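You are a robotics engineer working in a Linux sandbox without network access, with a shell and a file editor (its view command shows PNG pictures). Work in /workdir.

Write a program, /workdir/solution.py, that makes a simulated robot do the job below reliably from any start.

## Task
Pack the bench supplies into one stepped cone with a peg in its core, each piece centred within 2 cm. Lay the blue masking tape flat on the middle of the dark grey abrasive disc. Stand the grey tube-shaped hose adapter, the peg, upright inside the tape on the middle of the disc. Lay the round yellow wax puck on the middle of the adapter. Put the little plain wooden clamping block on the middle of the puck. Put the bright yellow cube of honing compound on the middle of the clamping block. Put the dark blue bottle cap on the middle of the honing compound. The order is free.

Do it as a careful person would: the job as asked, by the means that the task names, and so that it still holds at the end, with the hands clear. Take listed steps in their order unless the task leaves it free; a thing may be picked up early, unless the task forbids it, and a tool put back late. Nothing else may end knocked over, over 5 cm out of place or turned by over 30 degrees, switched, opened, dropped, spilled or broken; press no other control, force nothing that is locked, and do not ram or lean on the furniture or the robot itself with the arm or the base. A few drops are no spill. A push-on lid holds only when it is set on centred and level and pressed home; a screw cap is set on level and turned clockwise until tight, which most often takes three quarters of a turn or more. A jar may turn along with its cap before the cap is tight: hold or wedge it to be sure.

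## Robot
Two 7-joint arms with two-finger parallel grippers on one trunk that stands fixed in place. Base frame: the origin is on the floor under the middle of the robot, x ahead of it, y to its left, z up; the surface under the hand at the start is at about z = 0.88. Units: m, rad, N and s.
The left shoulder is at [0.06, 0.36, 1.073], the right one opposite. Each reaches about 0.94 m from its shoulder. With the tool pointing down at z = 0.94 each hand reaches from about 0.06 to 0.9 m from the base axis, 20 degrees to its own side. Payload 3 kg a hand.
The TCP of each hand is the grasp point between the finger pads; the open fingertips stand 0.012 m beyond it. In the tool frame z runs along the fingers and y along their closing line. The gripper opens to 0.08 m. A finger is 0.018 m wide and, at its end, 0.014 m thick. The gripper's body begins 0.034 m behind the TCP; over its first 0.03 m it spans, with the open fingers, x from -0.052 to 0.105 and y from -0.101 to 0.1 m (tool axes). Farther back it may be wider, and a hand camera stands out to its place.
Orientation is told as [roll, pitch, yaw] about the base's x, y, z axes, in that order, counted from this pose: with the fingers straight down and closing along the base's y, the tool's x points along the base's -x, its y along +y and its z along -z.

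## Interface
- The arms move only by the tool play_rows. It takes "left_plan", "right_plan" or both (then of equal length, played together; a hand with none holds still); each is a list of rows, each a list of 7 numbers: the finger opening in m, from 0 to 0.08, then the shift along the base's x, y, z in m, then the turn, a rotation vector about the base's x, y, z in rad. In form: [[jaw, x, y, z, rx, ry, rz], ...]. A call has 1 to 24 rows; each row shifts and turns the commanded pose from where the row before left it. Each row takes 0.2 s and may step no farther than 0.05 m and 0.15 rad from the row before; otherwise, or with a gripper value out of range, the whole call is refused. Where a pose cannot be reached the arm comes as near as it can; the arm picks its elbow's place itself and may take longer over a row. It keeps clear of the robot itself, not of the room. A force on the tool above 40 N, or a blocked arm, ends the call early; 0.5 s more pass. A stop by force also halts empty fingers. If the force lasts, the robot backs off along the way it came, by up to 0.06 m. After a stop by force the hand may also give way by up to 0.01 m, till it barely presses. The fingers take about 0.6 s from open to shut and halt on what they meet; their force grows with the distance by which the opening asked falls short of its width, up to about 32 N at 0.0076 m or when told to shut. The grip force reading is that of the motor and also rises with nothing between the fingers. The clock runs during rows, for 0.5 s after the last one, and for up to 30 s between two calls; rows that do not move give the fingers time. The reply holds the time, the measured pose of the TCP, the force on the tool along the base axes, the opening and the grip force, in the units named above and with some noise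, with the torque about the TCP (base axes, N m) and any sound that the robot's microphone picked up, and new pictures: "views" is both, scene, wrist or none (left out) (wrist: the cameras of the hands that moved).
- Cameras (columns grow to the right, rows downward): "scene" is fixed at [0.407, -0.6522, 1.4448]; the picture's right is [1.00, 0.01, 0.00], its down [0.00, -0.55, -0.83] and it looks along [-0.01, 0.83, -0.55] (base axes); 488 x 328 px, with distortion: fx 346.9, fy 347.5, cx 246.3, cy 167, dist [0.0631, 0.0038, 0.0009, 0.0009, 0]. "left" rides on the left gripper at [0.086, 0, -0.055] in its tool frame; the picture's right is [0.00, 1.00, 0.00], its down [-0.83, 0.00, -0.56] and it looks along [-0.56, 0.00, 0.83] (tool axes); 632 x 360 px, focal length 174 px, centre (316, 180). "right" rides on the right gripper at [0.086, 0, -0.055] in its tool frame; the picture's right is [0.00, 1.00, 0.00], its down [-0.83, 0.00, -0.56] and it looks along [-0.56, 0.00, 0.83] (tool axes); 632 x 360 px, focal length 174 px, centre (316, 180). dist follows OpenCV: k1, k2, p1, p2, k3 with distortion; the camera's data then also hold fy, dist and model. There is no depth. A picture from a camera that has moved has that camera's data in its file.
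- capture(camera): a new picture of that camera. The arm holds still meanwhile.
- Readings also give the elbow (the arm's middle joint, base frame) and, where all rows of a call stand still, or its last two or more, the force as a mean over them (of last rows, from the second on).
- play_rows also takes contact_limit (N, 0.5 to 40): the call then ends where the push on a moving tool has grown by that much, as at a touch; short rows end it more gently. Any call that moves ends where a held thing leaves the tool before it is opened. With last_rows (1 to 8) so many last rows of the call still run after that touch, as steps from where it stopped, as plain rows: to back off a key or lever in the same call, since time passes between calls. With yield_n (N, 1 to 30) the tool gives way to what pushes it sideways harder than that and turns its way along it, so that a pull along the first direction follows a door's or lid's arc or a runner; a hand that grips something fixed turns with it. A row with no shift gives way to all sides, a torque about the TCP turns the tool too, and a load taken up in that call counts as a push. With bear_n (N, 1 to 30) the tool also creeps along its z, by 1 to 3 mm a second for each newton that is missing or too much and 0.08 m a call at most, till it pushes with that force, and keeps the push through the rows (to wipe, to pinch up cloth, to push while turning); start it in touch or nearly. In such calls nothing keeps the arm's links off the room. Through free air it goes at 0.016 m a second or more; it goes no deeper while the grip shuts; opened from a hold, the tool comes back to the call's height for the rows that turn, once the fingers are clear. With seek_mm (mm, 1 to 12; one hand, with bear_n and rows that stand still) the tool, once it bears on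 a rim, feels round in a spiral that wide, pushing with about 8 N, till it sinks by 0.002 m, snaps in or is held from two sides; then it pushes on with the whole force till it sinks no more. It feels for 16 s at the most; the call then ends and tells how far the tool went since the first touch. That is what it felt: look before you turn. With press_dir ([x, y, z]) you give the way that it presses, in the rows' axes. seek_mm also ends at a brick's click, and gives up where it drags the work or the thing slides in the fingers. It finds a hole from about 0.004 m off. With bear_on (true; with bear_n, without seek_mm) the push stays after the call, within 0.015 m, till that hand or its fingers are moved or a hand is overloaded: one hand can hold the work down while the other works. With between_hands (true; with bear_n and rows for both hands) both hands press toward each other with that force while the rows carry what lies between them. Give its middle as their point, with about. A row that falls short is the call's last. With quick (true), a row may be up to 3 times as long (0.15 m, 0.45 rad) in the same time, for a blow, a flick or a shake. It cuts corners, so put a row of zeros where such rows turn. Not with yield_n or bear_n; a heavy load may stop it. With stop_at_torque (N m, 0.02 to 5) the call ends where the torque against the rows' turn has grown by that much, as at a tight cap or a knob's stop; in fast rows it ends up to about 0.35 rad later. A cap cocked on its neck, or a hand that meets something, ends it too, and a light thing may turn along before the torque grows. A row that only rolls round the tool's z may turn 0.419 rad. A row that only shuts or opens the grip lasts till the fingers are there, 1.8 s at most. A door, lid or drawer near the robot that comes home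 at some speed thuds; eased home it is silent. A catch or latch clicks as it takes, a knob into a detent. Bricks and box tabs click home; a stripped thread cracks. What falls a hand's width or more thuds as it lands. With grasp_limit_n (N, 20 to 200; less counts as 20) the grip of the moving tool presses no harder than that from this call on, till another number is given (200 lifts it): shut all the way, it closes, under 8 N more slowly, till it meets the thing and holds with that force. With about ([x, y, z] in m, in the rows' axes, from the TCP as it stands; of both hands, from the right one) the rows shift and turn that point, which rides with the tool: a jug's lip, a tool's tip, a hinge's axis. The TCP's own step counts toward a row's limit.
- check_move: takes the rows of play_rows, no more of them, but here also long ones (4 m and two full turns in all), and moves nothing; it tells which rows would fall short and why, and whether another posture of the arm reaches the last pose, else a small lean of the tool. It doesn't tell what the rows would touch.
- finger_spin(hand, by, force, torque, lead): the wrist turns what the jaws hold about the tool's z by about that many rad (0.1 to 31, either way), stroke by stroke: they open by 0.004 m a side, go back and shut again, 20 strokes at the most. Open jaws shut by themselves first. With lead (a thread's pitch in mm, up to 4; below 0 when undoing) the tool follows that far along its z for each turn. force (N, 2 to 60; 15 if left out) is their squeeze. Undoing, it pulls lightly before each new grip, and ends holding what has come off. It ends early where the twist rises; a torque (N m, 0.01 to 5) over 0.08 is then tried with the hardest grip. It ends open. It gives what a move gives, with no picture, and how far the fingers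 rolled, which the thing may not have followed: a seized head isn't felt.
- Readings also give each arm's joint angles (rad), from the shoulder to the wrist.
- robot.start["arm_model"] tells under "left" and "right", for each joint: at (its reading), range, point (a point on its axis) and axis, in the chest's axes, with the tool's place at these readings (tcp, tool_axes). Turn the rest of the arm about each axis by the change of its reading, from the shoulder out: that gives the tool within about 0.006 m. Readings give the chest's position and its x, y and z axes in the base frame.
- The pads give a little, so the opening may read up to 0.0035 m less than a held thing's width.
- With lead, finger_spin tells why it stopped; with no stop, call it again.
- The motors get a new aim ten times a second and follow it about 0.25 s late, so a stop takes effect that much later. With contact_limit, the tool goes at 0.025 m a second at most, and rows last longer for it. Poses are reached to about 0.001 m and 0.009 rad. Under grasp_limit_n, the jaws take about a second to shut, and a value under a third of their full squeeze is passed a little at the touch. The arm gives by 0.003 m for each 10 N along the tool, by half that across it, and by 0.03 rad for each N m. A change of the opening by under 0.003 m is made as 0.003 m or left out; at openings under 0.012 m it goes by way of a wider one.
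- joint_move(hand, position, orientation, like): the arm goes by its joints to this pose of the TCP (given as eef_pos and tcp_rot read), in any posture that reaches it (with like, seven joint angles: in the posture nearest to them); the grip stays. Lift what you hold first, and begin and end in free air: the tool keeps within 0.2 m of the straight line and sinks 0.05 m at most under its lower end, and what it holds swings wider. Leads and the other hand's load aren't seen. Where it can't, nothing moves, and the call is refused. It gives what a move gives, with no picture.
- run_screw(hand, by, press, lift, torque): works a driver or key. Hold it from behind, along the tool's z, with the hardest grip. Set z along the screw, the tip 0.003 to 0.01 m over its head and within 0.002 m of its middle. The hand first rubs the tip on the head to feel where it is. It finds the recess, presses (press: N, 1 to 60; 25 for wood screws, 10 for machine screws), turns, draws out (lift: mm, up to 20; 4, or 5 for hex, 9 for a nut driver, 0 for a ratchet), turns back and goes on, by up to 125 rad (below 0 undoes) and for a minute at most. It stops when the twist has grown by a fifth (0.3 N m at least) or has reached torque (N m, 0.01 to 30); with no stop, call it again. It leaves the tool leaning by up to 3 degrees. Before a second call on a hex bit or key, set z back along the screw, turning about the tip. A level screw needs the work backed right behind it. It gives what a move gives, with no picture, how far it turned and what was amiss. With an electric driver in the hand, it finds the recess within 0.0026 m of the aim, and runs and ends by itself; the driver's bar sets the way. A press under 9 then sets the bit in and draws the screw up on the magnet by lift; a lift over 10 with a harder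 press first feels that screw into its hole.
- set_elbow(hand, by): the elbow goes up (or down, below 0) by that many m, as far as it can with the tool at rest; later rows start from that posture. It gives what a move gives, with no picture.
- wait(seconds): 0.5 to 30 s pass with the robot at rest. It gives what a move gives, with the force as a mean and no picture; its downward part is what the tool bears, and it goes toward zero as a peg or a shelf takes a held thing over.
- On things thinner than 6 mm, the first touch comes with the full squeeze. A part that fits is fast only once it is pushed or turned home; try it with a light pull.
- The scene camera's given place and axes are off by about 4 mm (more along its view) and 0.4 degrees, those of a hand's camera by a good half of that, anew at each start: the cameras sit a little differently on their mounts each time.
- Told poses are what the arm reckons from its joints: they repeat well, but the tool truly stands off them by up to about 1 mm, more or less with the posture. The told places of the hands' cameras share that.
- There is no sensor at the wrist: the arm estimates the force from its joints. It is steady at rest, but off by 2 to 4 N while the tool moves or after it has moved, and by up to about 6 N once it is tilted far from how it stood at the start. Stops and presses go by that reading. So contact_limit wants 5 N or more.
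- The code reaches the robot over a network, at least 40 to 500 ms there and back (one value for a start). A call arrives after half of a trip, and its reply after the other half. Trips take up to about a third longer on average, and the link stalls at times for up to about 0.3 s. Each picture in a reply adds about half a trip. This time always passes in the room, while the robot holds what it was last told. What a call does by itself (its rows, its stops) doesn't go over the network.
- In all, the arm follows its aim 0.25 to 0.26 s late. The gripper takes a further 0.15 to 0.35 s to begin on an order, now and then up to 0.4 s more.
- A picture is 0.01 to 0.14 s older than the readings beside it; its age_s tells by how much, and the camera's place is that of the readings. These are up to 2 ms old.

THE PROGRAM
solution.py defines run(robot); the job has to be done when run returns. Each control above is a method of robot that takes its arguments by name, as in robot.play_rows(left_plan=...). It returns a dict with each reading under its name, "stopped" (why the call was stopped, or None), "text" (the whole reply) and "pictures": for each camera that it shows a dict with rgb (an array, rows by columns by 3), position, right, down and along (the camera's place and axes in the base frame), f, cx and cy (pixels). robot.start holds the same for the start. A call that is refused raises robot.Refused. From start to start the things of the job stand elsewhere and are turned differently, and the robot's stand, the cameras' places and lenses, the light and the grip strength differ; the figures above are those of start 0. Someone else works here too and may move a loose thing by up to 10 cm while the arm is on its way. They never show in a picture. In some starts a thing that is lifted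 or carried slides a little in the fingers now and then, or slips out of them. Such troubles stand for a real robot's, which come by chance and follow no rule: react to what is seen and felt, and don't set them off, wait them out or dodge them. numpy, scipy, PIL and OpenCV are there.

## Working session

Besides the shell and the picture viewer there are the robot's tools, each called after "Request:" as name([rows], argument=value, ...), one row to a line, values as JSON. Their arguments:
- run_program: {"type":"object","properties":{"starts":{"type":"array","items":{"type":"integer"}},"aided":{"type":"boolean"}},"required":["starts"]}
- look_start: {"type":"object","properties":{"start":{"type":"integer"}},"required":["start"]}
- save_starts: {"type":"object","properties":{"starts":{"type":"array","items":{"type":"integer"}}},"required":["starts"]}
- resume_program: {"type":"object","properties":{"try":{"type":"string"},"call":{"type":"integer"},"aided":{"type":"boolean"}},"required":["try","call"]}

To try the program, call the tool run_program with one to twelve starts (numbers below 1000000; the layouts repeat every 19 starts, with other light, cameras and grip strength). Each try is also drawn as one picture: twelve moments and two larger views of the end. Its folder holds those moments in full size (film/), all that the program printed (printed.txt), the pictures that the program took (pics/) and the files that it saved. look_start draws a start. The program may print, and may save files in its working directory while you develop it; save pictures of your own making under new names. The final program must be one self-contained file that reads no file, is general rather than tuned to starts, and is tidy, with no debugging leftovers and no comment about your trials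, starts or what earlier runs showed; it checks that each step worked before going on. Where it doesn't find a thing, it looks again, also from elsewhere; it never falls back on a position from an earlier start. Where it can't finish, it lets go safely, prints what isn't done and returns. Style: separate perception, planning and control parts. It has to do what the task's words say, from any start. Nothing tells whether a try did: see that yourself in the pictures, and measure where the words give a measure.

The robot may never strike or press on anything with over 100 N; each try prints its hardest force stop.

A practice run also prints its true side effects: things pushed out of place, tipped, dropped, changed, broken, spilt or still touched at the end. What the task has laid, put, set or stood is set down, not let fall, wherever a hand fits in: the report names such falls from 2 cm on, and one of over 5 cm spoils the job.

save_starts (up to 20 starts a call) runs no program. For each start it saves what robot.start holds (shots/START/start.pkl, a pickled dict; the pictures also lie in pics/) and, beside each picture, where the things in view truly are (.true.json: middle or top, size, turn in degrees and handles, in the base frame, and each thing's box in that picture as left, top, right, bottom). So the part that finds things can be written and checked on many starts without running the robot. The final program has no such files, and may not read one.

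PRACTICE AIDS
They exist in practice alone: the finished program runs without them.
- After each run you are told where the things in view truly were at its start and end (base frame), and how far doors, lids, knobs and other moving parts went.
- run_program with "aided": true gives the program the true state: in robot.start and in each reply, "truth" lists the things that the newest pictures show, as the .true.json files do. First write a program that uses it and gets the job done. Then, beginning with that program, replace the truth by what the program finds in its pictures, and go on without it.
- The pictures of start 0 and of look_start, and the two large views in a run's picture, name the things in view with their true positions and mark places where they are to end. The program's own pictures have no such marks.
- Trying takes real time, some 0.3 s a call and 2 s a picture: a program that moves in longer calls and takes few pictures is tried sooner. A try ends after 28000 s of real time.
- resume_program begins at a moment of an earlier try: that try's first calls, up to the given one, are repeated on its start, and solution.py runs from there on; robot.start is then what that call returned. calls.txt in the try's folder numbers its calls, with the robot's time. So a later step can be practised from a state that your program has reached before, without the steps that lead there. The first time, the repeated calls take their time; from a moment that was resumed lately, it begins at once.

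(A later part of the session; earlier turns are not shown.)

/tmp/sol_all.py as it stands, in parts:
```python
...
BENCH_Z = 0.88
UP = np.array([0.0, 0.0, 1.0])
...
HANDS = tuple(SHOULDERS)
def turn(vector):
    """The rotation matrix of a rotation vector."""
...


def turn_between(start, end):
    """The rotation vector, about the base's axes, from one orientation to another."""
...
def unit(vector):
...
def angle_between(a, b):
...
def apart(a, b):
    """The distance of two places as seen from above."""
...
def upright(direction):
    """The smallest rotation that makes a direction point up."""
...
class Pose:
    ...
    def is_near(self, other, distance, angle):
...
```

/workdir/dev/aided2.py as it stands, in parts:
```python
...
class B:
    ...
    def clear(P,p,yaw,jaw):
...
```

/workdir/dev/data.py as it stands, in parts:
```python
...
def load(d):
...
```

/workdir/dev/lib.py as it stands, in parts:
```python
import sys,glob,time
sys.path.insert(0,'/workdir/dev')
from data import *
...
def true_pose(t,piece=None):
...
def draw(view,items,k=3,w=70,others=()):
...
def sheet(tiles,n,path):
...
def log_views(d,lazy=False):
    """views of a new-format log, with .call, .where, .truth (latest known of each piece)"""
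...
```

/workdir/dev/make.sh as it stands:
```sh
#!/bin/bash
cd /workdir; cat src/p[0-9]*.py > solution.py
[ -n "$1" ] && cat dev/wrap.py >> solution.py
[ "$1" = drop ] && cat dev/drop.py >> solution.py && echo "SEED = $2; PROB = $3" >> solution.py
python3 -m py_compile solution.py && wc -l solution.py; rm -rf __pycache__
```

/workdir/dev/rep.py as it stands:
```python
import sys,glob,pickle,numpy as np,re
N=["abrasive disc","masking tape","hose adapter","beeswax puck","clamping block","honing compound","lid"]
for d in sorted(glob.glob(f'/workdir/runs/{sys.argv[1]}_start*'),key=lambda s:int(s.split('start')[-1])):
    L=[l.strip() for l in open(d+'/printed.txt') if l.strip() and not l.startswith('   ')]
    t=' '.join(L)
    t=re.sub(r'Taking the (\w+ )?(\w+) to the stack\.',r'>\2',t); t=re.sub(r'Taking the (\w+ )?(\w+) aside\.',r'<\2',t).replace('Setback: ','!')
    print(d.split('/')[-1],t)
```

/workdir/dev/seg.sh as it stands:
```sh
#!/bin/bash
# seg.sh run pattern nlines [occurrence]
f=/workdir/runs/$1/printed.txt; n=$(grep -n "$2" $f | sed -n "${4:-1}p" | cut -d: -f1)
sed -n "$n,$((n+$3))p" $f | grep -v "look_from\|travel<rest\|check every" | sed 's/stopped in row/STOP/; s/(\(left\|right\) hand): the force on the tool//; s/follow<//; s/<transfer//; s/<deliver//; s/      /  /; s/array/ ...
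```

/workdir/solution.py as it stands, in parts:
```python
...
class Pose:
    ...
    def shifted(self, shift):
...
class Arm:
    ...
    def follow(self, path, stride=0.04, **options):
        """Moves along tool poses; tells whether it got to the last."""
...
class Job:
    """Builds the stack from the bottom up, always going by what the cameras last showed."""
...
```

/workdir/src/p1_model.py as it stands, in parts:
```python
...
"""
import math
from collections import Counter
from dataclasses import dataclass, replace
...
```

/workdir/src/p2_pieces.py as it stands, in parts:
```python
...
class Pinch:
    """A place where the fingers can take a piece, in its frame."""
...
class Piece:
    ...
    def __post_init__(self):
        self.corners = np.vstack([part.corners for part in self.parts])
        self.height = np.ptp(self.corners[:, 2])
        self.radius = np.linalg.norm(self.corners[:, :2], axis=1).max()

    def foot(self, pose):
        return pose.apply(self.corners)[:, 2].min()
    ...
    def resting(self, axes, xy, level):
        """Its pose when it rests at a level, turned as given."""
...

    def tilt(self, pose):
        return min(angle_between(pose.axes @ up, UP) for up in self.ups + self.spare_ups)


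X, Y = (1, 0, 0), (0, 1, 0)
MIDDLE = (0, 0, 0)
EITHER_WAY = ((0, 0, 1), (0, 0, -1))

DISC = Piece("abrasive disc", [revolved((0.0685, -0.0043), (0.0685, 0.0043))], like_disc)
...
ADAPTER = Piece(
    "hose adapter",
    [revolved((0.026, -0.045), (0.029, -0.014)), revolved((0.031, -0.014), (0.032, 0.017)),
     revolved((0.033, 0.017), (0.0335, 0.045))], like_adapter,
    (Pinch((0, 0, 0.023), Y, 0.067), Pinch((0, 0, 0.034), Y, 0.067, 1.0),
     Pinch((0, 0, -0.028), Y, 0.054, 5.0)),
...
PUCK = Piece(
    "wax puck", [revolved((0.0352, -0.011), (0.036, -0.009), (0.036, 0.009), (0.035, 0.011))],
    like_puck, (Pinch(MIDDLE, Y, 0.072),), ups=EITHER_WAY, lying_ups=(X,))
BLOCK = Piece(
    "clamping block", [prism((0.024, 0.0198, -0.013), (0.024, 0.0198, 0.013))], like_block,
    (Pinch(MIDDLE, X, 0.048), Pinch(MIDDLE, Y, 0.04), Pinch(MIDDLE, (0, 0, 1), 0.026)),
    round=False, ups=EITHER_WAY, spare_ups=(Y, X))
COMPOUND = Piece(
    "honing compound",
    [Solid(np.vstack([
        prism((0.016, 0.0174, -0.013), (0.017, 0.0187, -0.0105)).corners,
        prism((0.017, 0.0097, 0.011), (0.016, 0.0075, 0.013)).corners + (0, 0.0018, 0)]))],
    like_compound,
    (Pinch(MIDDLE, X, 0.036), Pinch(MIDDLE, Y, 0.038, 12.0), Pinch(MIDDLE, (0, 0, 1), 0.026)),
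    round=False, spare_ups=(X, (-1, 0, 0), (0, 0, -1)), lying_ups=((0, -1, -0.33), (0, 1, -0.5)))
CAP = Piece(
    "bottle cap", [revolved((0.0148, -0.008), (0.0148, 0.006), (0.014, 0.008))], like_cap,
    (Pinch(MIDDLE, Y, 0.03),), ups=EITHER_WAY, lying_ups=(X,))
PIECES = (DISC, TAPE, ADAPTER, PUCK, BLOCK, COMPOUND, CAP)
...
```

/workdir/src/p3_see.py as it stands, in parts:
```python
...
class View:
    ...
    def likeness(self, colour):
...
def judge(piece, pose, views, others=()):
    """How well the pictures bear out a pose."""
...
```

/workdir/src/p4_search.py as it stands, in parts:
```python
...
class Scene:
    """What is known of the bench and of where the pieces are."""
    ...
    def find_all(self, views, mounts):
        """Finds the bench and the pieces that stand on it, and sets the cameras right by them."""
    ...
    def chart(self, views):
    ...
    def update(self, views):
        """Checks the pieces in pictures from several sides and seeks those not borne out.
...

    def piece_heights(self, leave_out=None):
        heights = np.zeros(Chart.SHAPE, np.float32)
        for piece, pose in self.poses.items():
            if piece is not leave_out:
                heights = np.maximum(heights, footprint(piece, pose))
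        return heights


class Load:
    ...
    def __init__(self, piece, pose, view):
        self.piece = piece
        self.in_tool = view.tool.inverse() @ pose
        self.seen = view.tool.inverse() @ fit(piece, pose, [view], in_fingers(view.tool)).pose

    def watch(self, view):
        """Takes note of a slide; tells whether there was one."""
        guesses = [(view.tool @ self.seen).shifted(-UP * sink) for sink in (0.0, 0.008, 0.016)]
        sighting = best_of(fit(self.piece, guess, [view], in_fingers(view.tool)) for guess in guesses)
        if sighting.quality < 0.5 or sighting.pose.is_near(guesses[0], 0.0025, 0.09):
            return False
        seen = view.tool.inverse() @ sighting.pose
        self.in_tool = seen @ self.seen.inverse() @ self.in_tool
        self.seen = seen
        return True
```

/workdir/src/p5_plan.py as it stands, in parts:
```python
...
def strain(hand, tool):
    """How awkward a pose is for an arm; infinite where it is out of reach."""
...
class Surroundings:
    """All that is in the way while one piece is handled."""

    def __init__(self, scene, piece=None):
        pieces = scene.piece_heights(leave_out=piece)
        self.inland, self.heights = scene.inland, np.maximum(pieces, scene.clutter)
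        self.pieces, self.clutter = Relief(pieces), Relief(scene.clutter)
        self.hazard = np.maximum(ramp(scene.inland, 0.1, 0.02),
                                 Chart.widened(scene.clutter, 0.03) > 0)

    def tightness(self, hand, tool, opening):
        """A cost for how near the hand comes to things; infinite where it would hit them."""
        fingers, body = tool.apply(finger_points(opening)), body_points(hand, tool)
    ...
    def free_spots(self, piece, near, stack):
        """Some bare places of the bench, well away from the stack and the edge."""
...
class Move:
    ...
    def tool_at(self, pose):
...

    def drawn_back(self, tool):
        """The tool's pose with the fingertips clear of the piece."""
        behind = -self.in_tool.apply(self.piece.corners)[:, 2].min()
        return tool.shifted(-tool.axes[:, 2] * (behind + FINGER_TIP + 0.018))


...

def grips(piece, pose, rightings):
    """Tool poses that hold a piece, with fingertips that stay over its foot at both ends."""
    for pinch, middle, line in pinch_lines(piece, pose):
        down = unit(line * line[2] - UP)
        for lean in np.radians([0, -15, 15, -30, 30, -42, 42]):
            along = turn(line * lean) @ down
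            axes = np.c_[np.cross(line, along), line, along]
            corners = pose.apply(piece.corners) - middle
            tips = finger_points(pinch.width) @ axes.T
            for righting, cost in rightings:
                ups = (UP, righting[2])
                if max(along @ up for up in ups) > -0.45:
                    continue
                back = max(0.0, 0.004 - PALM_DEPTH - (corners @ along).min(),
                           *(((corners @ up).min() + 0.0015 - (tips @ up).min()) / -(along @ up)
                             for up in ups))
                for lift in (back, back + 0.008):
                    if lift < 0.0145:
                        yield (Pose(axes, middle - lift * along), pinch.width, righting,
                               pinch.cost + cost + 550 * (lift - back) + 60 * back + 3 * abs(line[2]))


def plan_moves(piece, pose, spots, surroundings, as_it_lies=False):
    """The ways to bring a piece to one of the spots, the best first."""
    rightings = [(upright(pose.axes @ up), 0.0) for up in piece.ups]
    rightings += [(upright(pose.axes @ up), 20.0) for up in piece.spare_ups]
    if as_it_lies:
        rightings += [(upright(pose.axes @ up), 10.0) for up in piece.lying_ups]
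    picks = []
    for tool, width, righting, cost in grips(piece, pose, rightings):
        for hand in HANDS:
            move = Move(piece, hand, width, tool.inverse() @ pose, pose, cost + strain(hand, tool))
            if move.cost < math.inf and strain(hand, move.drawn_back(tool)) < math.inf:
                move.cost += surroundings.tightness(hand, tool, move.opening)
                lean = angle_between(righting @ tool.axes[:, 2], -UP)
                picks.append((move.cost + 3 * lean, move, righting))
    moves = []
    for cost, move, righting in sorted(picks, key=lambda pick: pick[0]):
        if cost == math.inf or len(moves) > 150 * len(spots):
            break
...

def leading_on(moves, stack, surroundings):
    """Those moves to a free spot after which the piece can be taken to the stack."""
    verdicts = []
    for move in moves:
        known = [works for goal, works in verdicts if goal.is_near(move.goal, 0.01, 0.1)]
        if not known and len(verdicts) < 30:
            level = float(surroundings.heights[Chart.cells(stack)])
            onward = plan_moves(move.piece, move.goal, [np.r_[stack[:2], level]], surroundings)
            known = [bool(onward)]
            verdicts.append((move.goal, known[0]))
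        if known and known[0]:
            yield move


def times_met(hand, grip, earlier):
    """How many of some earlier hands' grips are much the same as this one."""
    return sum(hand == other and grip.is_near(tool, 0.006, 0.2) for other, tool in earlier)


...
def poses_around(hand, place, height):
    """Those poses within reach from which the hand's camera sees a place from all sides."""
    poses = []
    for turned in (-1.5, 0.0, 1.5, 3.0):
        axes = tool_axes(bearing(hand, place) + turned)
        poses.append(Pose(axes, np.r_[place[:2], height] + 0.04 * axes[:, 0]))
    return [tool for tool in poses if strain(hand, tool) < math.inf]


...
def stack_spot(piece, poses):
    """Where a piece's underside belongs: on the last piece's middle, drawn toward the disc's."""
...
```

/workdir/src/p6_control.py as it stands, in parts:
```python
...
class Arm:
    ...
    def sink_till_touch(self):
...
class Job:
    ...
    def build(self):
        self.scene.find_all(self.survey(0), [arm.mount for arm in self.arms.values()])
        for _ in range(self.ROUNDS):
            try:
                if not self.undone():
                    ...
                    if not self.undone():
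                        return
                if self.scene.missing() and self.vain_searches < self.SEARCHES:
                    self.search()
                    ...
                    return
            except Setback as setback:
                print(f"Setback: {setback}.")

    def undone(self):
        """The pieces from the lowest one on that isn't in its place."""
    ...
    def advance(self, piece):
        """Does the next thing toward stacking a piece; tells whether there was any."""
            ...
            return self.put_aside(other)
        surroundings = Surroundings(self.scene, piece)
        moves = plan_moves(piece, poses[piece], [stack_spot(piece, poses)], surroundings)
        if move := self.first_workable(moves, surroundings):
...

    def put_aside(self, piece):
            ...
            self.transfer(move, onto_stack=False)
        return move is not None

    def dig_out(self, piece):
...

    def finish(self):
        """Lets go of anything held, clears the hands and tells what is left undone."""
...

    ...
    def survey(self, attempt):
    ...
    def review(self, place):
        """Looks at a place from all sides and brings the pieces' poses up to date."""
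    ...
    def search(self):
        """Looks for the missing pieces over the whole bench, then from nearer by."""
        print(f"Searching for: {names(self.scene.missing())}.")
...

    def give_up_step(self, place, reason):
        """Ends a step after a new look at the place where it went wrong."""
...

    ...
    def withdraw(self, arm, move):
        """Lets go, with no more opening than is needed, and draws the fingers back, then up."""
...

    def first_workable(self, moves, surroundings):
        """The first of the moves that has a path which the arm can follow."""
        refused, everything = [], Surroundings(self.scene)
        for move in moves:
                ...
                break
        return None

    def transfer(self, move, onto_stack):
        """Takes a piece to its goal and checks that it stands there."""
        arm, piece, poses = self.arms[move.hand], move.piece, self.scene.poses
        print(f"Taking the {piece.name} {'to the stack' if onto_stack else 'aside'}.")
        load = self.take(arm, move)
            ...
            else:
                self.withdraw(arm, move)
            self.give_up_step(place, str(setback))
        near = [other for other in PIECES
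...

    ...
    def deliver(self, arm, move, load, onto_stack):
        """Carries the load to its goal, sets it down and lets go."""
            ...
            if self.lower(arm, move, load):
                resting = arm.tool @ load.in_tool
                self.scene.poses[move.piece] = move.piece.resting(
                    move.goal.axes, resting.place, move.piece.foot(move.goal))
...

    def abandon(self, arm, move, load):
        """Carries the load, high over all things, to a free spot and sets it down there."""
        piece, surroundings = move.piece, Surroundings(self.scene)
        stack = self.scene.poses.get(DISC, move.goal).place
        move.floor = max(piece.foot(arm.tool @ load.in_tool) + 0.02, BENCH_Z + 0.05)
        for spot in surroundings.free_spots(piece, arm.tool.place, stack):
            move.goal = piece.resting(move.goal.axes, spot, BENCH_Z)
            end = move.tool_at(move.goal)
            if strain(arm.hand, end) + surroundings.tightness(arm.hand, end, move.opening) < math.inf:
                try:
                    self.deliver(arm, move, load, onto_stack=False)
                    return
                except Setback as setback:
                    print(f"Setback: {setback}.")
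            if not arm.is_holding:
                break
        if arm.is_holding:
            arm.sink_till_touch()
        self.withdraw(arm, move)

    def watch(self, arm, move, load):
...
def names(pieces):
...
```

```bash
cd /workdir && python3 - <<'E'
def sub(path, pairs):
    s=open(path).read()
    for a,b in pairs:
        if isinstance(a,tuple): a=s[s.index(a[0]):s.index(a[1])]
        assert s.count(a)==1,(path,a,s.count(a))
        s=s.replace(a,b)
    open(path,'w').write(s)
open('dev/sub.py','w').write('''def sub(path, pairs):
    path='/workdir/src/'+path
    s=open(path).read()
    for a,b in pairs:
        if isinstance(a,tuple): i=s.index(a[0]); a=s[i:s.index(a[1],i)]
        assert s.count(a)==1,(path,a,s.count(a))
        s=s.replace(a,b)
    open(path,'w').write(s)
''')
sub('src/p2_pieces.py',[
('''        self.radius = np.linalg.norm(self.corners[:, :2], axis=1).max()
''','''        self.radius = np.linalg.norm(self.corners[:, :2], axis=1).max()
        self.rest_ups = self.ups + self.spare_ups + self.lying_ups
'''),
('''    def tilt(self, pose):''','''    def settled(self, axes):
        """The turn into which it tips when it is let go on a level face."""
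        return upright(max((unit(axes @ up) for up in self.rest_ups), key=UP.dot)) @ axes

    def tilt(self, pose):'''),
("Pinch(MIDDLE, Y, 0.038, 12.0)","Pinch((0, 0, -0.006), Y, 0.038, 12.0)"),
('''    (Pinch(MIDDLE, X, 0.036), Pinch((0, 0, -0.006), Y, 0.038, 12.0), Pinch(MIDDLE, (0, 0, 1), 0.026)),''',
'''    (Pinch(MIDDLE, X, 0.036), Pinch((0, 0, -0.006), Y, 0.038, 12.0), Pinch(MIDDLE, Z, 0.026)),'''),
("Pinch(MIDDLE, (0, 0, 1), 0.026)","Pinch(MIDDLE, Z, 0.026)"),
("X, Y = (1, 0, 0), (0, 1, 0)","X, Y, Z = (1, 0, 0), (0, 1, 0), (0, 0, 1)"),
("EITHER_WAY = ((0, 0, 1), (0, 0, -1))","EITHER_WAY = (Z, (0, 0, -1))"),
])
sub('src/p4_search.py',[
('''    def piece_heights(self, leave_out=None):''','''    def piece_heights(self, leave_out=()):'''),
('''            if piece is not leave_out:
                heights''','''            if piece not in leave_out:
                heights'''),
])
sub('src/p5_plan.py',[
('''    """All that is in the way while one piece is handled."""

    def __init__(self, scene, piece=None):
        pieces = scene.piece_heights(leave_out=piece)''','''    """All that is in the way, but for the pieces that are left out."""

    def __init__(self, scene, *leave_out):
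        pieces = scene.piece_heights(leave_out)'''),
('''def grips(piece, pose, rightings):''','''def rightings(piece, pose, ups):
    """Turns that make one of the directions point up, with their costs.

    A wide turn may stop a little short, from where the piece settles by itself.
    """
    for up in ups:
        cost = 0.0 if up in piece.ups else 10.0
        full = turn_between(np.eye(3), upright(pose.axes @ up))
        yield turn(full), cost
        if np.linalg.norm(full) > 1.0:
            yield turn(full - 0.25 * unit(full)), cost + 8.0


def grips(piece, pose, turns):'''),
("np.radians([0, -15, 15, -30, 30, -42, 42])","np.radians([0, -15, 15, -30, 30, -42, 42, -54, 54])"),
("for righting, cost in rightings:","for righting, cost in turns:"),
(('''def plan_moves(''','''        for hand in HANDS:
            move = Move'''),'''def plan_moves(piece, pose, ups, spots, surroundings):
    """The ways to set a piece on one of the spots with one of the directions up, the best first."""
    picks = []
    for tool, width, righting, cost in grips(piece, pose, list(rightings(piece, pose, ups))):
'''),
(('''def leading_on(''','''def times_met'''),'''def leading_on(moves, spot, surroundings):
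    """Those moves after which the piece can be set on a spot the right way up."""
    verdicts = []
    for move in moves:
        piece, rest = move.piece, move.rest(move.goal.place)
        known = [works for pose, works in verdicts if pose.is_near(rest, 0.01, 0.1)]
        if not known and len(verdicts) < 40:
            known = [bool(plan_moves(piece, rest, piece.ups, [spot], surroundings))]
            verdicts.append((rest, known[0]))
        if known and known[0]:
            yield move


'''),
('''    def drawn_back(self, tool):''','''    def rest(self, place):
        """The piece's pose after it is let go at a place."""
        return self.piece.resting(self.piece.settled(self.goal.axes), place,
                                  self.piece.foot(self.goal))

    def drawn_back(self, tool):'''),
("for turned in (-1.5, 0.0, 1.5, 3.0):","for turned in (-1.55, -0.15, 1.3, 2.7):"),
])
sub('src/p6_control.py',[
(('''                if self.scene.missing() and self.vain''','''            except Setback as setback:'''),
'''                may_search = self.vain_searches < self.SEARCHES
                if (self.scene.missing() and may_search) or not self.advance(self.undone()[0]):
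                    if not may_search:
                        return
                    self.search()
'''),
(('''        surroundings = Surroundings(self.scene, piece)
        moves = plan_moves(piece, poses[piece], [stack_spot''','''    def finish(self):'''),
'''        return (self.stack(piece, piece.ups) or self.prepare(piece)
                or self.stack(piece, piece.spare_ups) or self.dig_out(piece))

    def stack(self, piece, ups):
        """Takes a piece straight to the stack, if it can be set there with a direction up."""
        poses, surroundings = self.scene.poses, Surroundings(self.scene, piece)
        moves = plan_moves(piece, poses[piece], ups, [stack_spot(piece, poses)], surroundings)
        return self.make_one_of(moves, surroundings, onto_stack=True)

    def prepare(self, piece):
        """Sets a piece down so that a second grip can stack it.

        One with flat sides may lie on the stack meanwhile, where the hand has room to lean.
        """
        poses, surroundings = self.scene.poses, Surroundings(self.scene, piece)
        goal = stack_spot(piece, poses)
        spots = surroundings.free_spots(piece, poses[piece].place, goal) + [goal] * (not piece.round)
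        moves = plan_moves(piece, poses[piece], piece.rest_ups, spots, surroundings)
        return self.make_one_of(leading_on(moves, goal, surroundings), surroundings)

    def put_aside(self, piece):
        poses, surroundings = self.scene.poses, Surroundings(self.scene, piece)
        spots = surroundings.free_spots(piece, poses[piece].place, poses[DISC].place)
        moves = plan_moves(piece, poses[piece], piece.rest_ups, spots, surroundings)
        return self.make_one_of(moves, surroundings)

    def dig_out(self, piece):
        """Takes pieces off the stack till one that lies against it can be put aside."""
        pose, stacked = self.scene.poses[piece], PIECES[1:PIECES.index(piece)]
        bare = Surroundings(self.scene, piece, *stacked)
        spots = bare.free_spots(piece, pose.place, self.scene.poses[DISC].place)
        if (apart(pose.place, self.scene.poses[DISC].place) < 0.16
                and plan_moves(piece, pose, piece.rest_ups, spots, bare)):
            for above in reversed(stacked):
                if not self.put_aside(above):
                    break
                if self.put_aside(piece):
                    return True
        return False

'''),
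(('''        """Looks for the missing pieces over''','''    def give_up_step'''),
'''        """Looks over the whole bench anew, and from nearer by for the pieces still missing."""
        missing = self.scene.missing()
        print(f"Searching for {names(missing) or 'a way to go on'}.")
        views = self.survey(1 + self.vain_searches)
        for piece, place in self.scene.update(views):
            if piece in self.scene.missing():
                self.review(place)
        self.scene.chart(views)
        self.failed_grips.clear()
        self.vain_searches += len(self.scene.missing()) >= len(missing)

'''),
(('''    def first_workable(''','''        refused, everything'''),'''    def make_one_of(self, moves, surroundings, onto_stack=False):
        """Makes the first of the moves whose path the arm can follow; tells whether there is one."""
'''),
('''                    return move
            refused''','''                    self.transfer(move, onto_stack)
                    return True
            refused'''),
('''                break
        return None

    def transfer''','''                break
        return False

    def transfer'''),
('''{'to the stack' if onto_stack else 'aside'}''','''{'to the stack' if onto_stack else 'to another place'}'''),
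(('''                resting = arm.tool @ load.in_tool
                self.scene.poses''','''                self.withdraw(arm, move)
                return'''),'''                self.scene.poses[move.piece] = move.rest((arm.tool @ load.in_tool).place)
'''),
(('''    def abandon(''','''    def watch('''),'''    def abandon(self, arm, move, load):
        """Carries the load, high over all things, to a free spot and sets it down there."""
        piece, surroundings = move.piece, Surroundings(self.scene)
        spots = surroundings.free_spots(piece, arm.tool.place,
                                        self.scene.poses.get(DISC, move.goal).place)
        goals = [piece.resting(axes, spot, BENCH_Z)
                 for axes in (move.goal.axes, load.origin.axes) for spot in spots]
        goals = [goal for goal in goals if strain(arm.hand, move.tool_at(goal))
                 + surroundings.tightness(arm.hand, move.tool_at(goal), move.opening) < math.inf]
        move.goal = (goals + [load.origin])[0]
        move.floor = max(piece.foot(arm.tool @ load.in_tool) + 0.02, BENCH_Z + 0.05)
        try:
            self.deliver(arm, move, load, onto_stack=False)
        except Setback as setback:
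            print(f"Setback: {setback}.")
            if arm.is_holding:
                arm.sink_till_touch()
            self.withdraw(arm, move)

'''),
])
sub('src/p4_search.py',[
('''        self.piece = piece
        self.in_tool''','''        self.piece, self.origin = piece, pose
        self.in_tool'''),
])
E
sed -i "s/aside\\\\.'/to another place\\\\.'/" dev/rep.py; grep -n "another" dev/rep.py; dev/make.sh dev
cat > /tmp/pl.py <<'E'
import sys; sys.path.insert(0,'/workdir/dev')
from lib import *
mounts,V,log=log_views('010_start103',True); sc=Scene(); sc.find_all(V[:16],list(mounts.values()))
base=dict(sc.poses); rng=np.random.default_rng(1)
for piece in (COMPOUND,BLOCK,ADAPTER,CAP,PUCK):
  for up in piece.spare_ups+piece.lying_ups:
    for dist in (.1,.22):
      sc.poses=dict(base)
      for p in PIECES[1:PIECES.index(piece)]:
        s=stack_spot(p,sc.poses); sc.poses[p]=p.resting(np.eye(3),s,s[2])
      for p in PIECES[PIECES.index(piece)+1:]: del sc.poses[p]
      d=sc.poses[DISC].place; a=rng.uniform(-.6,0)+rng.choice([1.57,-1.0])
      pose=piece.resting(turn(UP*rng.uniform(0,6.3))@upright(up),d+dist*np.array([math.cos(a),math.sin(a),0]),BENCH_Z)
      sc.poses[piece]=pose; su=Surroundings(sc,piece); goal=stack_spot(piece,sc.poses); t0=time.time()
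      def show(m,pose): return '%s w%.3f c%.0f lean %d>%d z%.3f tilt %d'%(m.hand[0],m.width,m.cost,math.degrees(angle_between(m.tool_at(pose).axes[:,2],-UP)),math.degrees(angle_between(m.tool_at(m.goal).axes[:,2],-UP)),m.goal.place[2],math.degrees(angle_between(m.goal.axes[:,2],UP)))
      mv=plan_moves(piece,pose,piece.ups,[goal],su)
      if mv: r='direct '+show(mv[0],pose)
      else:
        spots=su.free_spots(piece,pose.place,goal)+[goal]*(not piece.round)
        m=next(leading_on(plan_moves(piece,pose,piece.rest_ups,spots,su),goal,su),None)
        if m: rest=m.rest(m.goal.place); r='two '+show(m,pose)+' | '+show(plan_moves(piece,rest,piece.ups,[goal],su)[0],rest)
        else: r='NONE'
      print(piece.name[:8],up,dist,r,'%.0fs'%(time.time()-t0),flush=True)
E
python3 /tmp/pl.py
```

```text
6:    t=re.sub(r'Taking the (\w+ )?(\w+) to the stack\.',r'>\2',t); t=re.sub(r'Taking the (\w+ )?(\w+) to another place\.',r'<\2',t).replace('Setback: ','!')
1772 solution.py
honing c (1, 0, 0) 0.1 direct l w0.038 c30 lean 41>48 z1.040 tilt 0 0s
honing c (1, 0, 0) 0.22 direct r w0.038 c24 lean 42>47 z1.040 tilt 0 0s
honing c (-1, 0, 0) 0.1 two l w0.026 c15 lean 14>14 z0.897 tilt 90 | l w0.038 c28 lean 14>60 z1.043 tilt 14 0s
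honing c (-1, 0, 0) 0.22 direct r w0.038 c22 lean 41>47 z1.040 tilt 0 0s
honing c (0, 0, -1) 0.1 NONE 1s
honing c (0, 0, -1) 0.22 NONE 1s
honing c (0, -1, -0.33) 0.1 direct l w0.036 c26 lean 42>51 z1.044 tilt 14 0s
honing c (0, -1, -0.33) 0.22 two l w0.036 c11 lean 0>0 z0.894 tilt 108 | l w0.036 c20 lean 42>51 z1.044 tilt 14 1s
honing c (0, 1, -0.5) 0.1 direct r w0.036 c22 lean 42>60 z1.044 tilt 14 0s
honing c (0, 1, -0.5) 0.22 direct l w0.036 c25 lean 42>60 z1.044 tilt 14 0s
clamping (0, 1, 0) 0.1 two l w0.026 c18 lean 14>14 z0.900 tilt 90 | l w0.048 c12 lean 29>59 z1.014 tilt 180 1s
clamping (0, 1, 0) 0.22 direct r w0.048 c12 lean 42>48 z1.014 tilt 180 0s
clamping (1, 0, 0) 0.1 direct l w0.040 c13 lean 54>35 z1.014 tilt 0 0s
clamping (1, 0, 0) 0.22 direct l w0.040 c11 lean 42>48 z1.014 tilt 0 0s
hose ada (0, 0, -1) 0.1 NONE 3s
hose ada (0, 0, -1) 0.22 NONE 3s
hose ada (1, 0, -0.09) 0.1 direct r w0.067 c10 lean 44>53 z0.934 tilt 0 0s
hose ada (1, 0, -0.09) 0.22 direct r w0.067 c8 lean 53>41 z0.934 tilt 0 0s
bottle c (1, 0, 0) 0.1 direct r w0.030 c19 lean 14>60 z1.064 tilt 165 0s
bottle c (1, 0, 0) 0.22 direct r w0.030 c10 lean 42>47 z1.061 tilt 180 0s
wax puck (1, 0, 0) 0.1 direct l w0.072 c11 lean 54>36 z0.990 tilt 0 0s
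wax puck (1, 0, 0) 0.22 direct r w0.072 c9 lean 54>35 z0.990 tilt 180 0s
```

```bash
cd /workdir && python3 - <<'E'
import sys; sys.path.insert(0,'dev')
from sub import sub
sub('p5_plan.py',[
(('''def leading_on(''','''def times_met'''),'''def leading_on(moves, goal, surroundings):
    """Those moves after which the piece can be set on its goal the right way up."""
    verdicts = []
    for move in moves:
        piece, rest = move.piece, move.rest(move.goal.place)
        known = [works for pose, works in verdicts if pose.is_near(rest, 0.01, 0.1)]
        if not known and len(verdicts) < 12:
            known = [bool(plan_moves(piece, rest, piece.ups, [goal], surroundings))]
            verdicts.append((rest, known[0]))
        if known and known[0]:
            yield move


def plan_first_halves(piece, pose, goal, surroundings):
    """The ways to set a piece down so that a second grip can stack it, the best first.

    One with flat sides may lie on the stack meanwhile, where the hand has room to lean.
    """
    places = [surroundings.free_spots(piece, pose.place, goal)] + ([] if piece.round else [[goal]])
    ways = [leading_on(plan_moves(piece, pose, [up], spots, surroundings), goal, surroundings)
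            for up in piece.rest_ups for spots in places]
    return heapq.merge(*ways, key=lambda move: move.cost)


'''),
])
sub('p1_model.py',[("import math\n","import heapq\nimport math\n")])
sub('p6_control.py',[
(('''        """Sets a piece down so that a second''','''    def put_aside'''),'''        poses, surroundings = self.scene.poses, Surroundings(self.scene, piece)
        moves = plan_first_halves(piece, poses[piece], stack_spot(piece, poses), surroundings)
        return self.make_one_of(moves, surroundings)

'''),
])
s=open('/tmp/pl.py').read()
s=s.replace("next(leading_on(plan_moves(piece,pose,piece.rest_ups,spots,su),goal,su),None)","next(plan_first_halves(piece,pose,goal,su),None)").replace("(COMPOUND,BLOCK,ADAPTER,CAP,PUCK)","(COMPOUND,ADAPTER)")
open('/tmp/pl.py','w').write(s)
E
python3 /tmp/pl.py
```

```text
honing c (1, 0, 0) 0.1 direct l w0.038 c30 lean 41>48 z1.040 tilt 0 0s
honing c (1, 0, 0) 0.22 direct r w0.038 c24 lean 42>47 z1.040 tilt 0 0s
honing c (-1, 0, 0) 0.1 two l w0.026 c15 lean 14>14 z0.897 tilt 90 | l w0.038 c28 lean 14>60 z1.043 tilt 14 1s
honing c (-1, 0, 0) 0.22 direct r w0.038 c22 lean 41>47 z1.040 tilt 0 0s
honing c (0, 0, -1) 0.1 two l w0.038 c39 lean 42>47 z1.044 tilt 90 | l w0.038 c21 lean 42>48 z1.040 tilt 0 1s
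honing c (0, 0, -1) 0.22 two r w0.036 c16 lean 42>21 z0.892 tilt 116 | r w0.036 c18 lean 41>60 z1.044 tilt 14 3s
honing c (0, -1, -0.33) 0.1 direct l w0.036 c26 lean 42>51 z1.044 tilt 14 0s
honing c (0, -1, -0.33) 0.22 two l w0.036 c11 lean 0>0 z0.894 tilt 108 | l w0.036 c20 lean 42>51 z1.044 tilt 14 2s
honing c (0, 1, -0.5) 0.1 direct r w0.036 c22 lean 42>60 z1.044 tilt 14 0s
honing c (0, 1, -0.5) 0.22 direct l w0.036 c25 lean 42>60 z1.044 tilt 14 0s
hose ada (0, 0, -1) 0.1 two l w0.054 c21 lean 42>42 z0.917 tilt 95 | r w0.067 c9 lean 44>53 z0.934 tilt 0 4s
hose ada (0, 0, -1) 0.22 two r w0.054 c21 lean 54>30 z0.917 tilt 95 | r w0.067 c7 lean 42>53 z0.934 tilt 0 3s
hose ada (1, 0, -0.09) 0.1 direct l w0.067 c7 lean 54>41 z0.934 tilt 0 0s
hose ada (1, 0, -0.09) 0.22 direct l w0.067 c7 lean 42>53 z0.934 tilt 0 0s
```

```bash
cd /workdir && cat > dev/tumble.py <<'E'


# ---- development: turns pieces over before the job, to practise righting them ----
import os as _os
_DOWN = (0, 0, -1)
_SCEN = [[(COMPOUND, X), (CAP, X), (CAP, _DOWN)],
         [(COMPOUND, X), (COMPOUND, _DOWN), (BLOCK, Y)],
         [(COMPOUND, (0, -1, -0.33)), (ADAPTER, (1, 0, -0.09))],
         [(ADAPTER, (1, 0, -0.09)), (ADAPTER, _DOWN), (BLOCK, X), (COMPOUND, (0, 1, -0.5))]]
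_find_all = Scene.find_all
_init = Job.__init__
def _i(self, robot):
    _init(self, robot); job = self
    def find_all(views, mounts):
        _find_all(job.scene, views, mounts); del views[:]
        for piece, up in _SCEN[int(_os.getcwd().split('start')[-1]) % 4]:
            poses = job.scene.poses
            if piece not in poses: continue
            su = Surroundings(job.scene, piece)
            spots = [s + UP * (0.0 if piece is ADAPTER else 0.02) for s in su.free_spots(piece, poses[piece].place, poses[DISC].place)]
            job.lower = lambda arm, move, load: arm.follow([move.tool_at(move.goal).shifted(UP * 0.002)], stride=0.01) or True
            try: print('TUMBLE', piece.name, up, job.make_one_of(plan_moves(piece, poses[piece], [up], spots, su), su))
            except Setback as e: print('TUMBLE', e)
            del job.lower
        print('TUMBLED')
    self.scene.find_all = find_all
Job.__init__ = _i
E
sed -i 's#^python3 -m py_compile#[ "$1" = tumble ] \&\& cat dev/tumble.py >> solution.py\npython3 -m py_compile#' dev/make.sh; dev/make.sh tumble
```

```text
1805 solution.py
```

Request:
run_program(starts=[24,25,26,27], aided=true)

```text
start 24: the program ran to its end; ended at 455 s after 206 calls; force stops 0; side effects: none; picture: runs/011_start24/film.png
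truly, at the start (base frame, m): masking tape middle [0.435, 0.098, 0.892], turned 99.0 degrees; abrasive disc middle [0.514, -0.095, 0.884], turned -85.0 degrees; hose adapter middle [0.484, 0.323, 0.925], turned -164.0 degrees; beeswax puck middle [0.707, -0.164, 0.891], turned -159.0 degrees; clamping block middle [0.415, -0.31, 0.893], turned 71.0 degrees; honing compound middle [0.556, -0.282, 0.893], turned -106.0 degrees; lid middle [0.58, -0.336, 0.888], turned -90.0 degrees; worn carbide insert middle [0.679, 0.22, 0.954], turned -108.0 degrees; insert screw middle [0.679, 0.22, 0.951], turned -90.0 degrees; helical cutterhead middle [0.679, 0.23, 0.923], turned -90.0 degrees; walnut panel middle [0.709, -0.296, 0.889], turned -90.0 degrees; sanding block middle [0.684, -0.456, 0.895], turned -5.0 degrees; cutterhead cradle middle [0.679, 0.22, 0.903], turned -90.0 degrees; carbide insert middle [0.662, 0.02, 0.885], turned -90.0 degrees; wax tin lid middle [0.604, -0.556, 0.916], turned -90.0 degrees; carbide insert middle [0.686, 0.02, 0.885], turned -72.0 degrees
truly, at the end (base frame, m): masking tape middle [0.513, -0.096, 0.901], turned 99.0 degrees; abrasive disc middle [0.514, -0.095, 0.884], turned -85.0 degrees; hose adapter middle [0.514, -0.095, 0.934], turned 166.0 degrees; beeswax puck middle [0.513, -0.095, 0.99], turned 137.0 degrees; clamping block middle [0.512, -0.096, 1.014], turned 102.0 degrees; honing compound middle [0.513, -0.096, 1.04], turned -65.0 degrees; lid middle [0.513, -0.095, 1.061], turned -60.0 degrees; beech blank middle [0.474, -0.536, 0.9], turned -85.0 degrees; wax tin lid middle [0.604, -0.556, 0.916], turned -90.0 degrees; wax tin middle [0.604, -0.556, 0.899], turned -90.0 degrees; wooden mallet middle [0.594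, -0.716, 0.91], turned 2.0 degrees; sanding block middle [0.684, -0.456, 0.895], turned -5.0 degrees

start 25: the program ran to its end; ended at 275 s after 171 calls; force stops 0; side effects: none; picture: runs/011_start25/film.png
truly, at the start (base frame, m): masking tape middle [0.424, 0.288, 0.892], turned 10.0 degrees; abrasive disc middle [0.433, 0.106, 0.884], turned -75.0 degrees; hose adapter middle [0.302, 0.608, 0.925], turned 82.0 degrees; beeswax puck middle [0.367, -0.134, 0.891], turned -3.0 degrees; clamping block middle [0.715, -0.094, 0.893], turned -35.0 degrees; honing compound middle [0.3, -0.353, 0.893], turned 108.0 degrees; lid middle [0.48, -0.183, 0.888], turned -90.0 degrees; worn carbide insert middle [0.579, 0.22, 0.954], turned -108.0 degrees; insert screw middle [0.579, 0.22, 0.951], turned -90.0 degrees; helical cutterhead middle [0.579, 0.23, 0.923], turned -90.0 degrees; cutterhead cradle middle [0.579, 0.22, 0.903], turned -90.0 degrees; brass brush middle [0.661, 0.219, 0.889], turned -87.0 degrees; walnut panel middle [0.609, -0.143, 0.889], turned -90.0 degrees; bench dog middle [0.734, 0.269, 0.891], turned -10.0 degrees; waterstone middle [0.574, 0.51, 0.898], turned -90.0 degrees; sanding block middle [0.584, -0.303, 0.895], turned -5.0 degrees
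truly, at the end (base frame, m): masking tape middle [0.433, 0.105, 0.901], turned 12.0 degrees; abrasive disc middle [0.433, 0.106, 0.884], turned -75.0 degrees; hose adapter middle [0.433, 0.104, 0.934], turned 22.0 degrees; beeswax puck middle [0.431, 0.107, 0.99], turned -3.0 degrees; clamping block middle [0.431, 0.105, 1.014], turned 56.0 degrees; honing compound middle [0.431, 0.105, 1.04], turned 78.0 degrees; lid middle [0.431, 0.107, 1.061], turned -90.0 degrees; beech blank middle [0.374, -0.383, 0.9], turned -85.0 degrees; wax tin lid middle [0.504, -0.403, 0.916], turned -90.0 degrees; wooden mallet middle [0.494, -0.563, 0.91], turned 2.0 degrees; wax tin middle [0.504, -0.403, 0.899], turned -90.0 degrees; waterstone middle [0.574, 0.51, 0.898], turned -90.0 degrees; bench chisel middle [0.659, 0.504, 0.891], turned 180.0 degrees; pine board middle [0.465, 0.89, 0.894], turned -90.0 degrees; low-angle block plane middle [0.634, 0.785, 0.906], turned -86.0 degrees; sanding block middle [0.584, -0.303, 0.895], turned -5.0 degrees

start 26: the program ran to its end; ended at 334 s after 185 calls; force stops 0; side effects: none; picture: runs/011_start26/film.png
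truly, at the start (base frame, m): masking tape middle [0.437, 0.393, 0.892], turned 96.0 degrees; abrasive disc middle [0.46, 0.13, 0.884], turned -92.0 degrees; hose adapter middle [0.49, 0.592, 0.925], turned 88.0 degrees; beeswax puck middle [0.376, -0.059, 0.891], turned -122.0 degrees; clamping block middle [0.48, -0.103, 0.893], turned 66.0 degrees; honing compound middle [0.466, -0.177, 0.893], turned -151.0 degrees; lid middle [0.53, -0.175, 0.888], turned -90.0 degrees; carbide insert middle [0.612, 0.03, 0.885], turned -81.0 degrees; worn carbide insert middle [0.629, 0.27, 0.954], turned -108.0 degrees; carbide insert middle [0.636, 0.03, 0.885], turned -63.0 degrees; insert tray middle [0.624, 0.05, 0.888], turned -90.0 degrees; carbide insert middle [0.612, 0.07, 0.885], turned -90.0 degrees; walnut panel middle [0.659, -0.135, 0.889], turned -90.0 degrees; carbide insert middle [0.636, 0.07, 0.885], turned -72.0 degrees; helical cutterhead middle [0.629, 0.28, 0.923], turned -90.0 degrees; star wrench middle [0.74, 0.06, 0.889], turned -90.0 degrees
truly, at the end (base frame, m): masking tape middle [0.46, 0.131, 0.901], turned 66.0 degrees; abrasive disc middle [0.46, 0.13, 0.884], turned -92.0 degrees; hose adapter middle [0.461, 0.13, 0.934], turned 28.0 degrees; beeswax puck middle [0.46, 0.131, 0.99], turned -121.0 degrees; clamping block middle [0.46, 0.13, 1.014], turned 67.0 degrees; honing compound middle [0.46, 0.131, 1.04], turned -121.0 degrees; lid middle [0.46, 0.13, 1.061], turned -90.0 degrees; beech blank middle [0.424, -0.375, 0.9], turned -85.0 degrees; wax tin lid middle [0.554, -0.395, 0.916], turned -90.0 degrees; wooden mallet middle [0.544, -0.555, 0.91], turned 2.0 degrees; wax tin middle [0.554, -0.395, 0.899], turned -90.0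 degrees; waterstone middle [0.624, 0.56, 0.898], turned -90.0 degrees; bench chisel middle [0.709, 0.554, 0.891], turned 180.0 degrees

start 27: the program ran to its end; ended at 347 s after 205 calls; force stops 0; side effects: none; picture: runs/011_start27/film.png
truly, at the start (base frame, m): masking tape middle [0.508, 0.29, 0.892], turned 179.0 degrees; abrasive disc middle [0.382, -0.025, 0.884], turned 93.0 degrees; hose adapter middle [0.462, 0.463, 0.925], turned -141.0 degrees; beeswax puck middle [0.451, -0.159, 0.891], turned 79.0 degrees; clamping block middle [0.624, -0.123, 0.893], turned 0.0 degrees; honing compound middle [0.435, -0.29, 0.893], turned 21.0 degrees; lid middle [0.53, -0.315, 0.888], turned -90.0 degrees; worn carbide insert middle [0.629, 0.22, 0.954], turned -108.0 degrees; insert screw middle [0.629, 0.22, 0.951], turned -90.0 degrees; helical cutterhead middle [0.629, 0.23, 0.923], turned -90.0 degrees; cutterhead cradle middle [0.629, 0.22, 0.903], turned -90.0 degrees; walnut panel middle [0.659, -0.275, 0.889], turned -90.0 degrees; brass brush middle [0.711, 0.219, 0.889], turned -87.0 degrees; sanding block middle [0.634, -0.435, 0.895], turned -5.0 degrees; bench dog middle [0.784, 0.269, 0.891], turned -10.0 degrees; waterstone middle [0.624, 0.51, 0.898], turned -90.0 degrees
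truly, at the end (base frame, m): masking tape middle [0.381, -0.025, 0.901], turned 150.0 degrees; abrasive disc middle [0.382, -0.025, 0.884], turned 93.0 degrees; hose adapter middle [0.382, -0.026, 0.934], turned 159.0 degrees; beeswax puck middle [0.382, -0.027, 0.99], turned 49.0 degrees; clamping block middle [0.381, -0.027, 1.014], turned 30.0 degrees; honing compound middle [0.381, -0.027, 1.04], turned -39.0 degrees; lid middle [0.38, -0.026, 1.061], turned -30.0 degrees; beech blank middle [0.424, -0.515, 0.9], turned -85.0 degrees; wax tin lid middle [0.554, -0.535, 0.916], turned -90.0 degrees; wax tin middle [0.554, -0.535, 0.899], turned -90.0 degrees; waterstone middle [0.624, 0.51, 0.898], turned -90.0 degrees; wooden mallet middle [0.544, -0.695, 0.91], turned 2.0 degrees; sanding block middle [0.634, -0.435, 0.895], turned -5.0 degrees; pine board middle [0.515, 0.89, 0.894], turned -90.0 degrees; bench chisel middle [0.709, 0.504, 0.891], turned 180.0 degrees
```

```bash
cd /workdir; python3 dev/rep.py 011 | cut -c1-1200
```

```text
011_start24 <compound TUMBLE the honing compound slipped out of the fingers <cap TUMBLE the bottle cap is not where it was TUMBLE bottle cap (0, 0, -1) False TUMBLED >tape >adapter >puck >block >compound >cap The stack is complete.
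011_start25 TUMBLE honing compound (1, 0, 0) False TUMBLE honing compound (0, 0, -1) False TUMBLE clamping block (0, 1, 0) False TUMBLED >tape >adapter >puck >block >compound >cap The stack is complete.
011_start26 TUMBLE honing compound (0, -1, -0.33) False <adapter TUMBLE the hose adapter is not where it was TUMBLED >tape >adapter >puck >block >compound >cap The stack is complete.
011_start27 <adapter TUMBLE the hose adapter is not where it was TUMBLE hose adapter (0, 0, -1) False <block TUMBLE the clamping block is not where it was TUMBLE honing compound (0, 1, -0.5) False TUMBLED >tape >adapter >puck >block >compound >cap The stack is complete.
```

```bash
cd /workdir && dev/seg.sh 011_start24 "Taking the honing" 32 | cut -c1-140; dev/seg.sh 011_start27 "Taking the hose" 24 | cut -c1-140
```

```text
Taking the honing compound to another place.
   #37 t101.7 travel<take l n24 [0.5413, -0.2001, 1.0238] [-0.033, -0.234, -1.716] F [-0.4, -1.0, -1.0] o 0.0801  
   #38 t103.9 travel<take l n2 [0.56, -0.2674, 1.0231] [0.0, -0.258, -1.868] F [0.4, 0.2, -1.3] o 0.0801  
   #39 t105.7 set_jaw<take l n1 [0.56, -0.2674, 1.0232] [0.0, -0.258, -1.868] F [0.4, 0.3, -1.2] o 0.0559  
  confirm honing compound SEEN [ 0.556  -0.2826  0.893 ] q0.93
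   #41 t109.1 reach_round<take l n6 [0.5597, -0.2695, 0.938] [0.0, -0.26, -1.841] F [2.0, -0.8, 1.9] o 0.0559  
  confirm honing compound SEEN [ 0.5556 -0.284   0.893 ] q0.86
   #43 t113.1 reach_round<take l n10 [0.5563, -0.2822, 0.8949] [0.0, -0.258, -1.841] F [1.2, -0.1, -0.8] o 0.0559  
   #44 t115.3 set_jaw<take l n1 [0.5564, -0.2822, 0.8958] [-0.002, -0.26, -1.841] F [0.9, -1.4, 1.5] o 0.0372  
  confirm honing compound SEEN [ 0.5562 -0.2874  0.893 ] q0.76
   #46 t118.1 carry l n14 [0.5527, -0.2826, 0.9284] [-0.098, -0.314, -1.541] F [1.9, -0.7, -1.7] o 0.0 STOP 5 (left hand): the held thing le
  truth honing compound [0.553, -0.278, 0.893] -97.0 0 [0.88, 0.906]
   #48 t122.7 withdraw l n7 [0.5567, -0.2686, 0.9989] [-0.096, -0.314, -1.541] F [0.4, -1.1, -1.7] o 0.0  
   #49 t124.5 set_jaw<withdraw l n1 [0.5565, -0.2687, 0.9988] [-0.096, -0.314, -1.541] F [0.2, -1.2, -1.5] o 0.0559  
  confirm bottle cap SEEN [ 0.581  -0.3365  0.888 ] q0.99
  confirm clamping block SEEN [ 0.4158 -0.3103  0.893 ] q0.99
  confirm wax puck SEEN [ 0.708  -0.1644  0.891 ] q1.00
  confirm abrasive disc SEEN [ 0.5153 -0.0962  0.8843] q0.98
  find_fallen honing compound q0.99 (([ 0.5543, -0.2785,  0.893 ]), ([0., 0., 1.]))
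TUMBLE the honing compound slipped out of the fingers
Taking the bottle cap to another place.
   #61 t155.6 travel<take r n4 [0.5914, -0.3393, 1.1106] [-0.002, -0.262, 2.848] F [-0.8, 0.6, 1.0] o 0.0801  
   #62 t157.3 set_jaw<take r n1 [0.5912, -0.3398, 1.1102] [0.0, -0.262, 2.846] F [-1.1, 0.2, 0.8] o 0.0481  
  confirm bottle cap SEEN [ 0.5796 -0.3357  0.888 ] q0.98
   #64 t161.4 reach_round<take r n11 [0.5901, -0.3391, 0.9283] [0.0, -0.264, 2.846] F [-0.5, 0.8, 2.6] o 0.0481  
  confirm bottle cap GONE [ 0.5796 -0.3357  0.888 ] q0.05
Taking the hose adapter to another place.
   #37 t77.8 travel<take l n24 [0.4513, 0.497, 1.0841] [0.433, -0.3, 2.304] F [1.9, -0.9, 1.8] o 0.0801  
   #38 t82.9 travel<take l n9 [0.5035, 0.4678, 1.0776] [-0.005, -0.726, -2.988] F [1.3, -1.6, 2.5] o 0.0801  
   #39 t84.5 set_jaw<take l n1 [0.5023, 0.4681, 1.0775] [-0.005, -0.726, -2.988] F [2.5, -1.8, 3.1] o 0.0801  
  confirm hose adapter DOUBTFUL [0.4616 0.4617 0.925 ] q0.25
   #41 t87.2 withdraw<take l n9 [0.5417, 0.474, 1.1531] [-0.005, -0.724, -2.988] F [2.9, -0.4, 1.7] o 0.0801  
   #42 t88.0 set_jaw<withdraw<take l n1 [0.5417, 0.4741, 1.1528] [-0.005, -0.726, -2.988] F [3.1, -0.2, 1.5] o 0.0801  
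  confirm hose adapter SEEN [0.4619 0.4618 0.925 ] q0.91
  confirm masking tape SEEN [0.5082 0.2891 0.8925] q0.98
TUMBLE the hose adapter is not where it was
TUMBLE hose adapter (0, 0, -1) False
Taking the clamping block to another place.
   #54 t119.7 travel<take r n24 [0.5889, -0.1906, 1.0298] [0.107, -0.194, 2.669] F [-0.7, -1.6, 1.2] o 0.0801  
   #55 t121.1 travel<take r n4 [0.6357, -0.1249, 1.0264] [0.002, -0.257, 3.14] F [-0.7, -2.8, -0.1] o 0.0801  
   #56 t122.3 set_jaw<take r n1 [0.6354, -0.1245, 1.0259] [0.002, -0.257, 3.138] F [-0.6, -2.9, 0.1] o 0.058  
  confirm clamping block SEEN [ 0.6235 -0.1246  0.893 ] q0.98
   #58 t124.4 reach_round<take r n6 [0.6368, -0.1249, 0.9404] [0.0, -0.26, 3.136] F [0.7, -1.8, 1.3] o 0.058  
  confirm clamping block DOUBTFUL [ 0.6235 -0.1246  0.893 ] q0.40
```

```bash
cd /workdir && cat > /tmp/v.py <<'E'
import sys; sys.path.insert(0,'/workdir/dev')
from lib import *
tiles=[]
for d,calls in (('011_start24',[(65,CAP),(45,COMPOUND)]),('011_start27',[(40,ADAPTER),(59,BLOCK)])):
    mounts,V,log=log_views(d,True); sc=Scene(); sc.find_all(V[:16],list(mounts.values()))
    for c,p in calls:
        w=[v for v in V if v.call==c][0]; v=w.make(); pose=true_pose(w.truth[p],p)
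        s=judge(p,pose,[v]); print(d,c,p.name,s.match,s.fill,s.share,pose.place,sc.poses[p].place)
        tiles.append(draw(v,[(p,pose)],k=1,w=None)); tiles.append(cv2.cvtColor((v.likeness(p.colour)*255).astype(np.uint8),cv2.COLOR_GRAY2BGR))
sheet(tiles,2,'/tmp/c.png')
E
python3 /tmp/v.py
```

```text
011_start24 65 bottle cap 0.17258879294574933 0.20302078085885922 1.0 [ 0.58  -0.336  0.888] [ 0.5809531  -0.33639323  0.888     ]
011_start24 45 honing compound 0.5252322290732164 0.930993839186065 0.9142857142857143 [ 0.556 -0.282  0.893] [ 0.55711533 -0.28216275  0.893     ]
011_start27 40 hose adapter 0.3984412670726559 0.494976796601948 1.0 [0.462 0.463 0.925] [0.46157466 0.46169072 0.925     ]
011_start27 59 clamping block 0.34303148448331694 0.5159319226986894 1.0 [ 0.624 -0.123  0.893] [ 0.62359225 -0.12439257  0.893     ]
```

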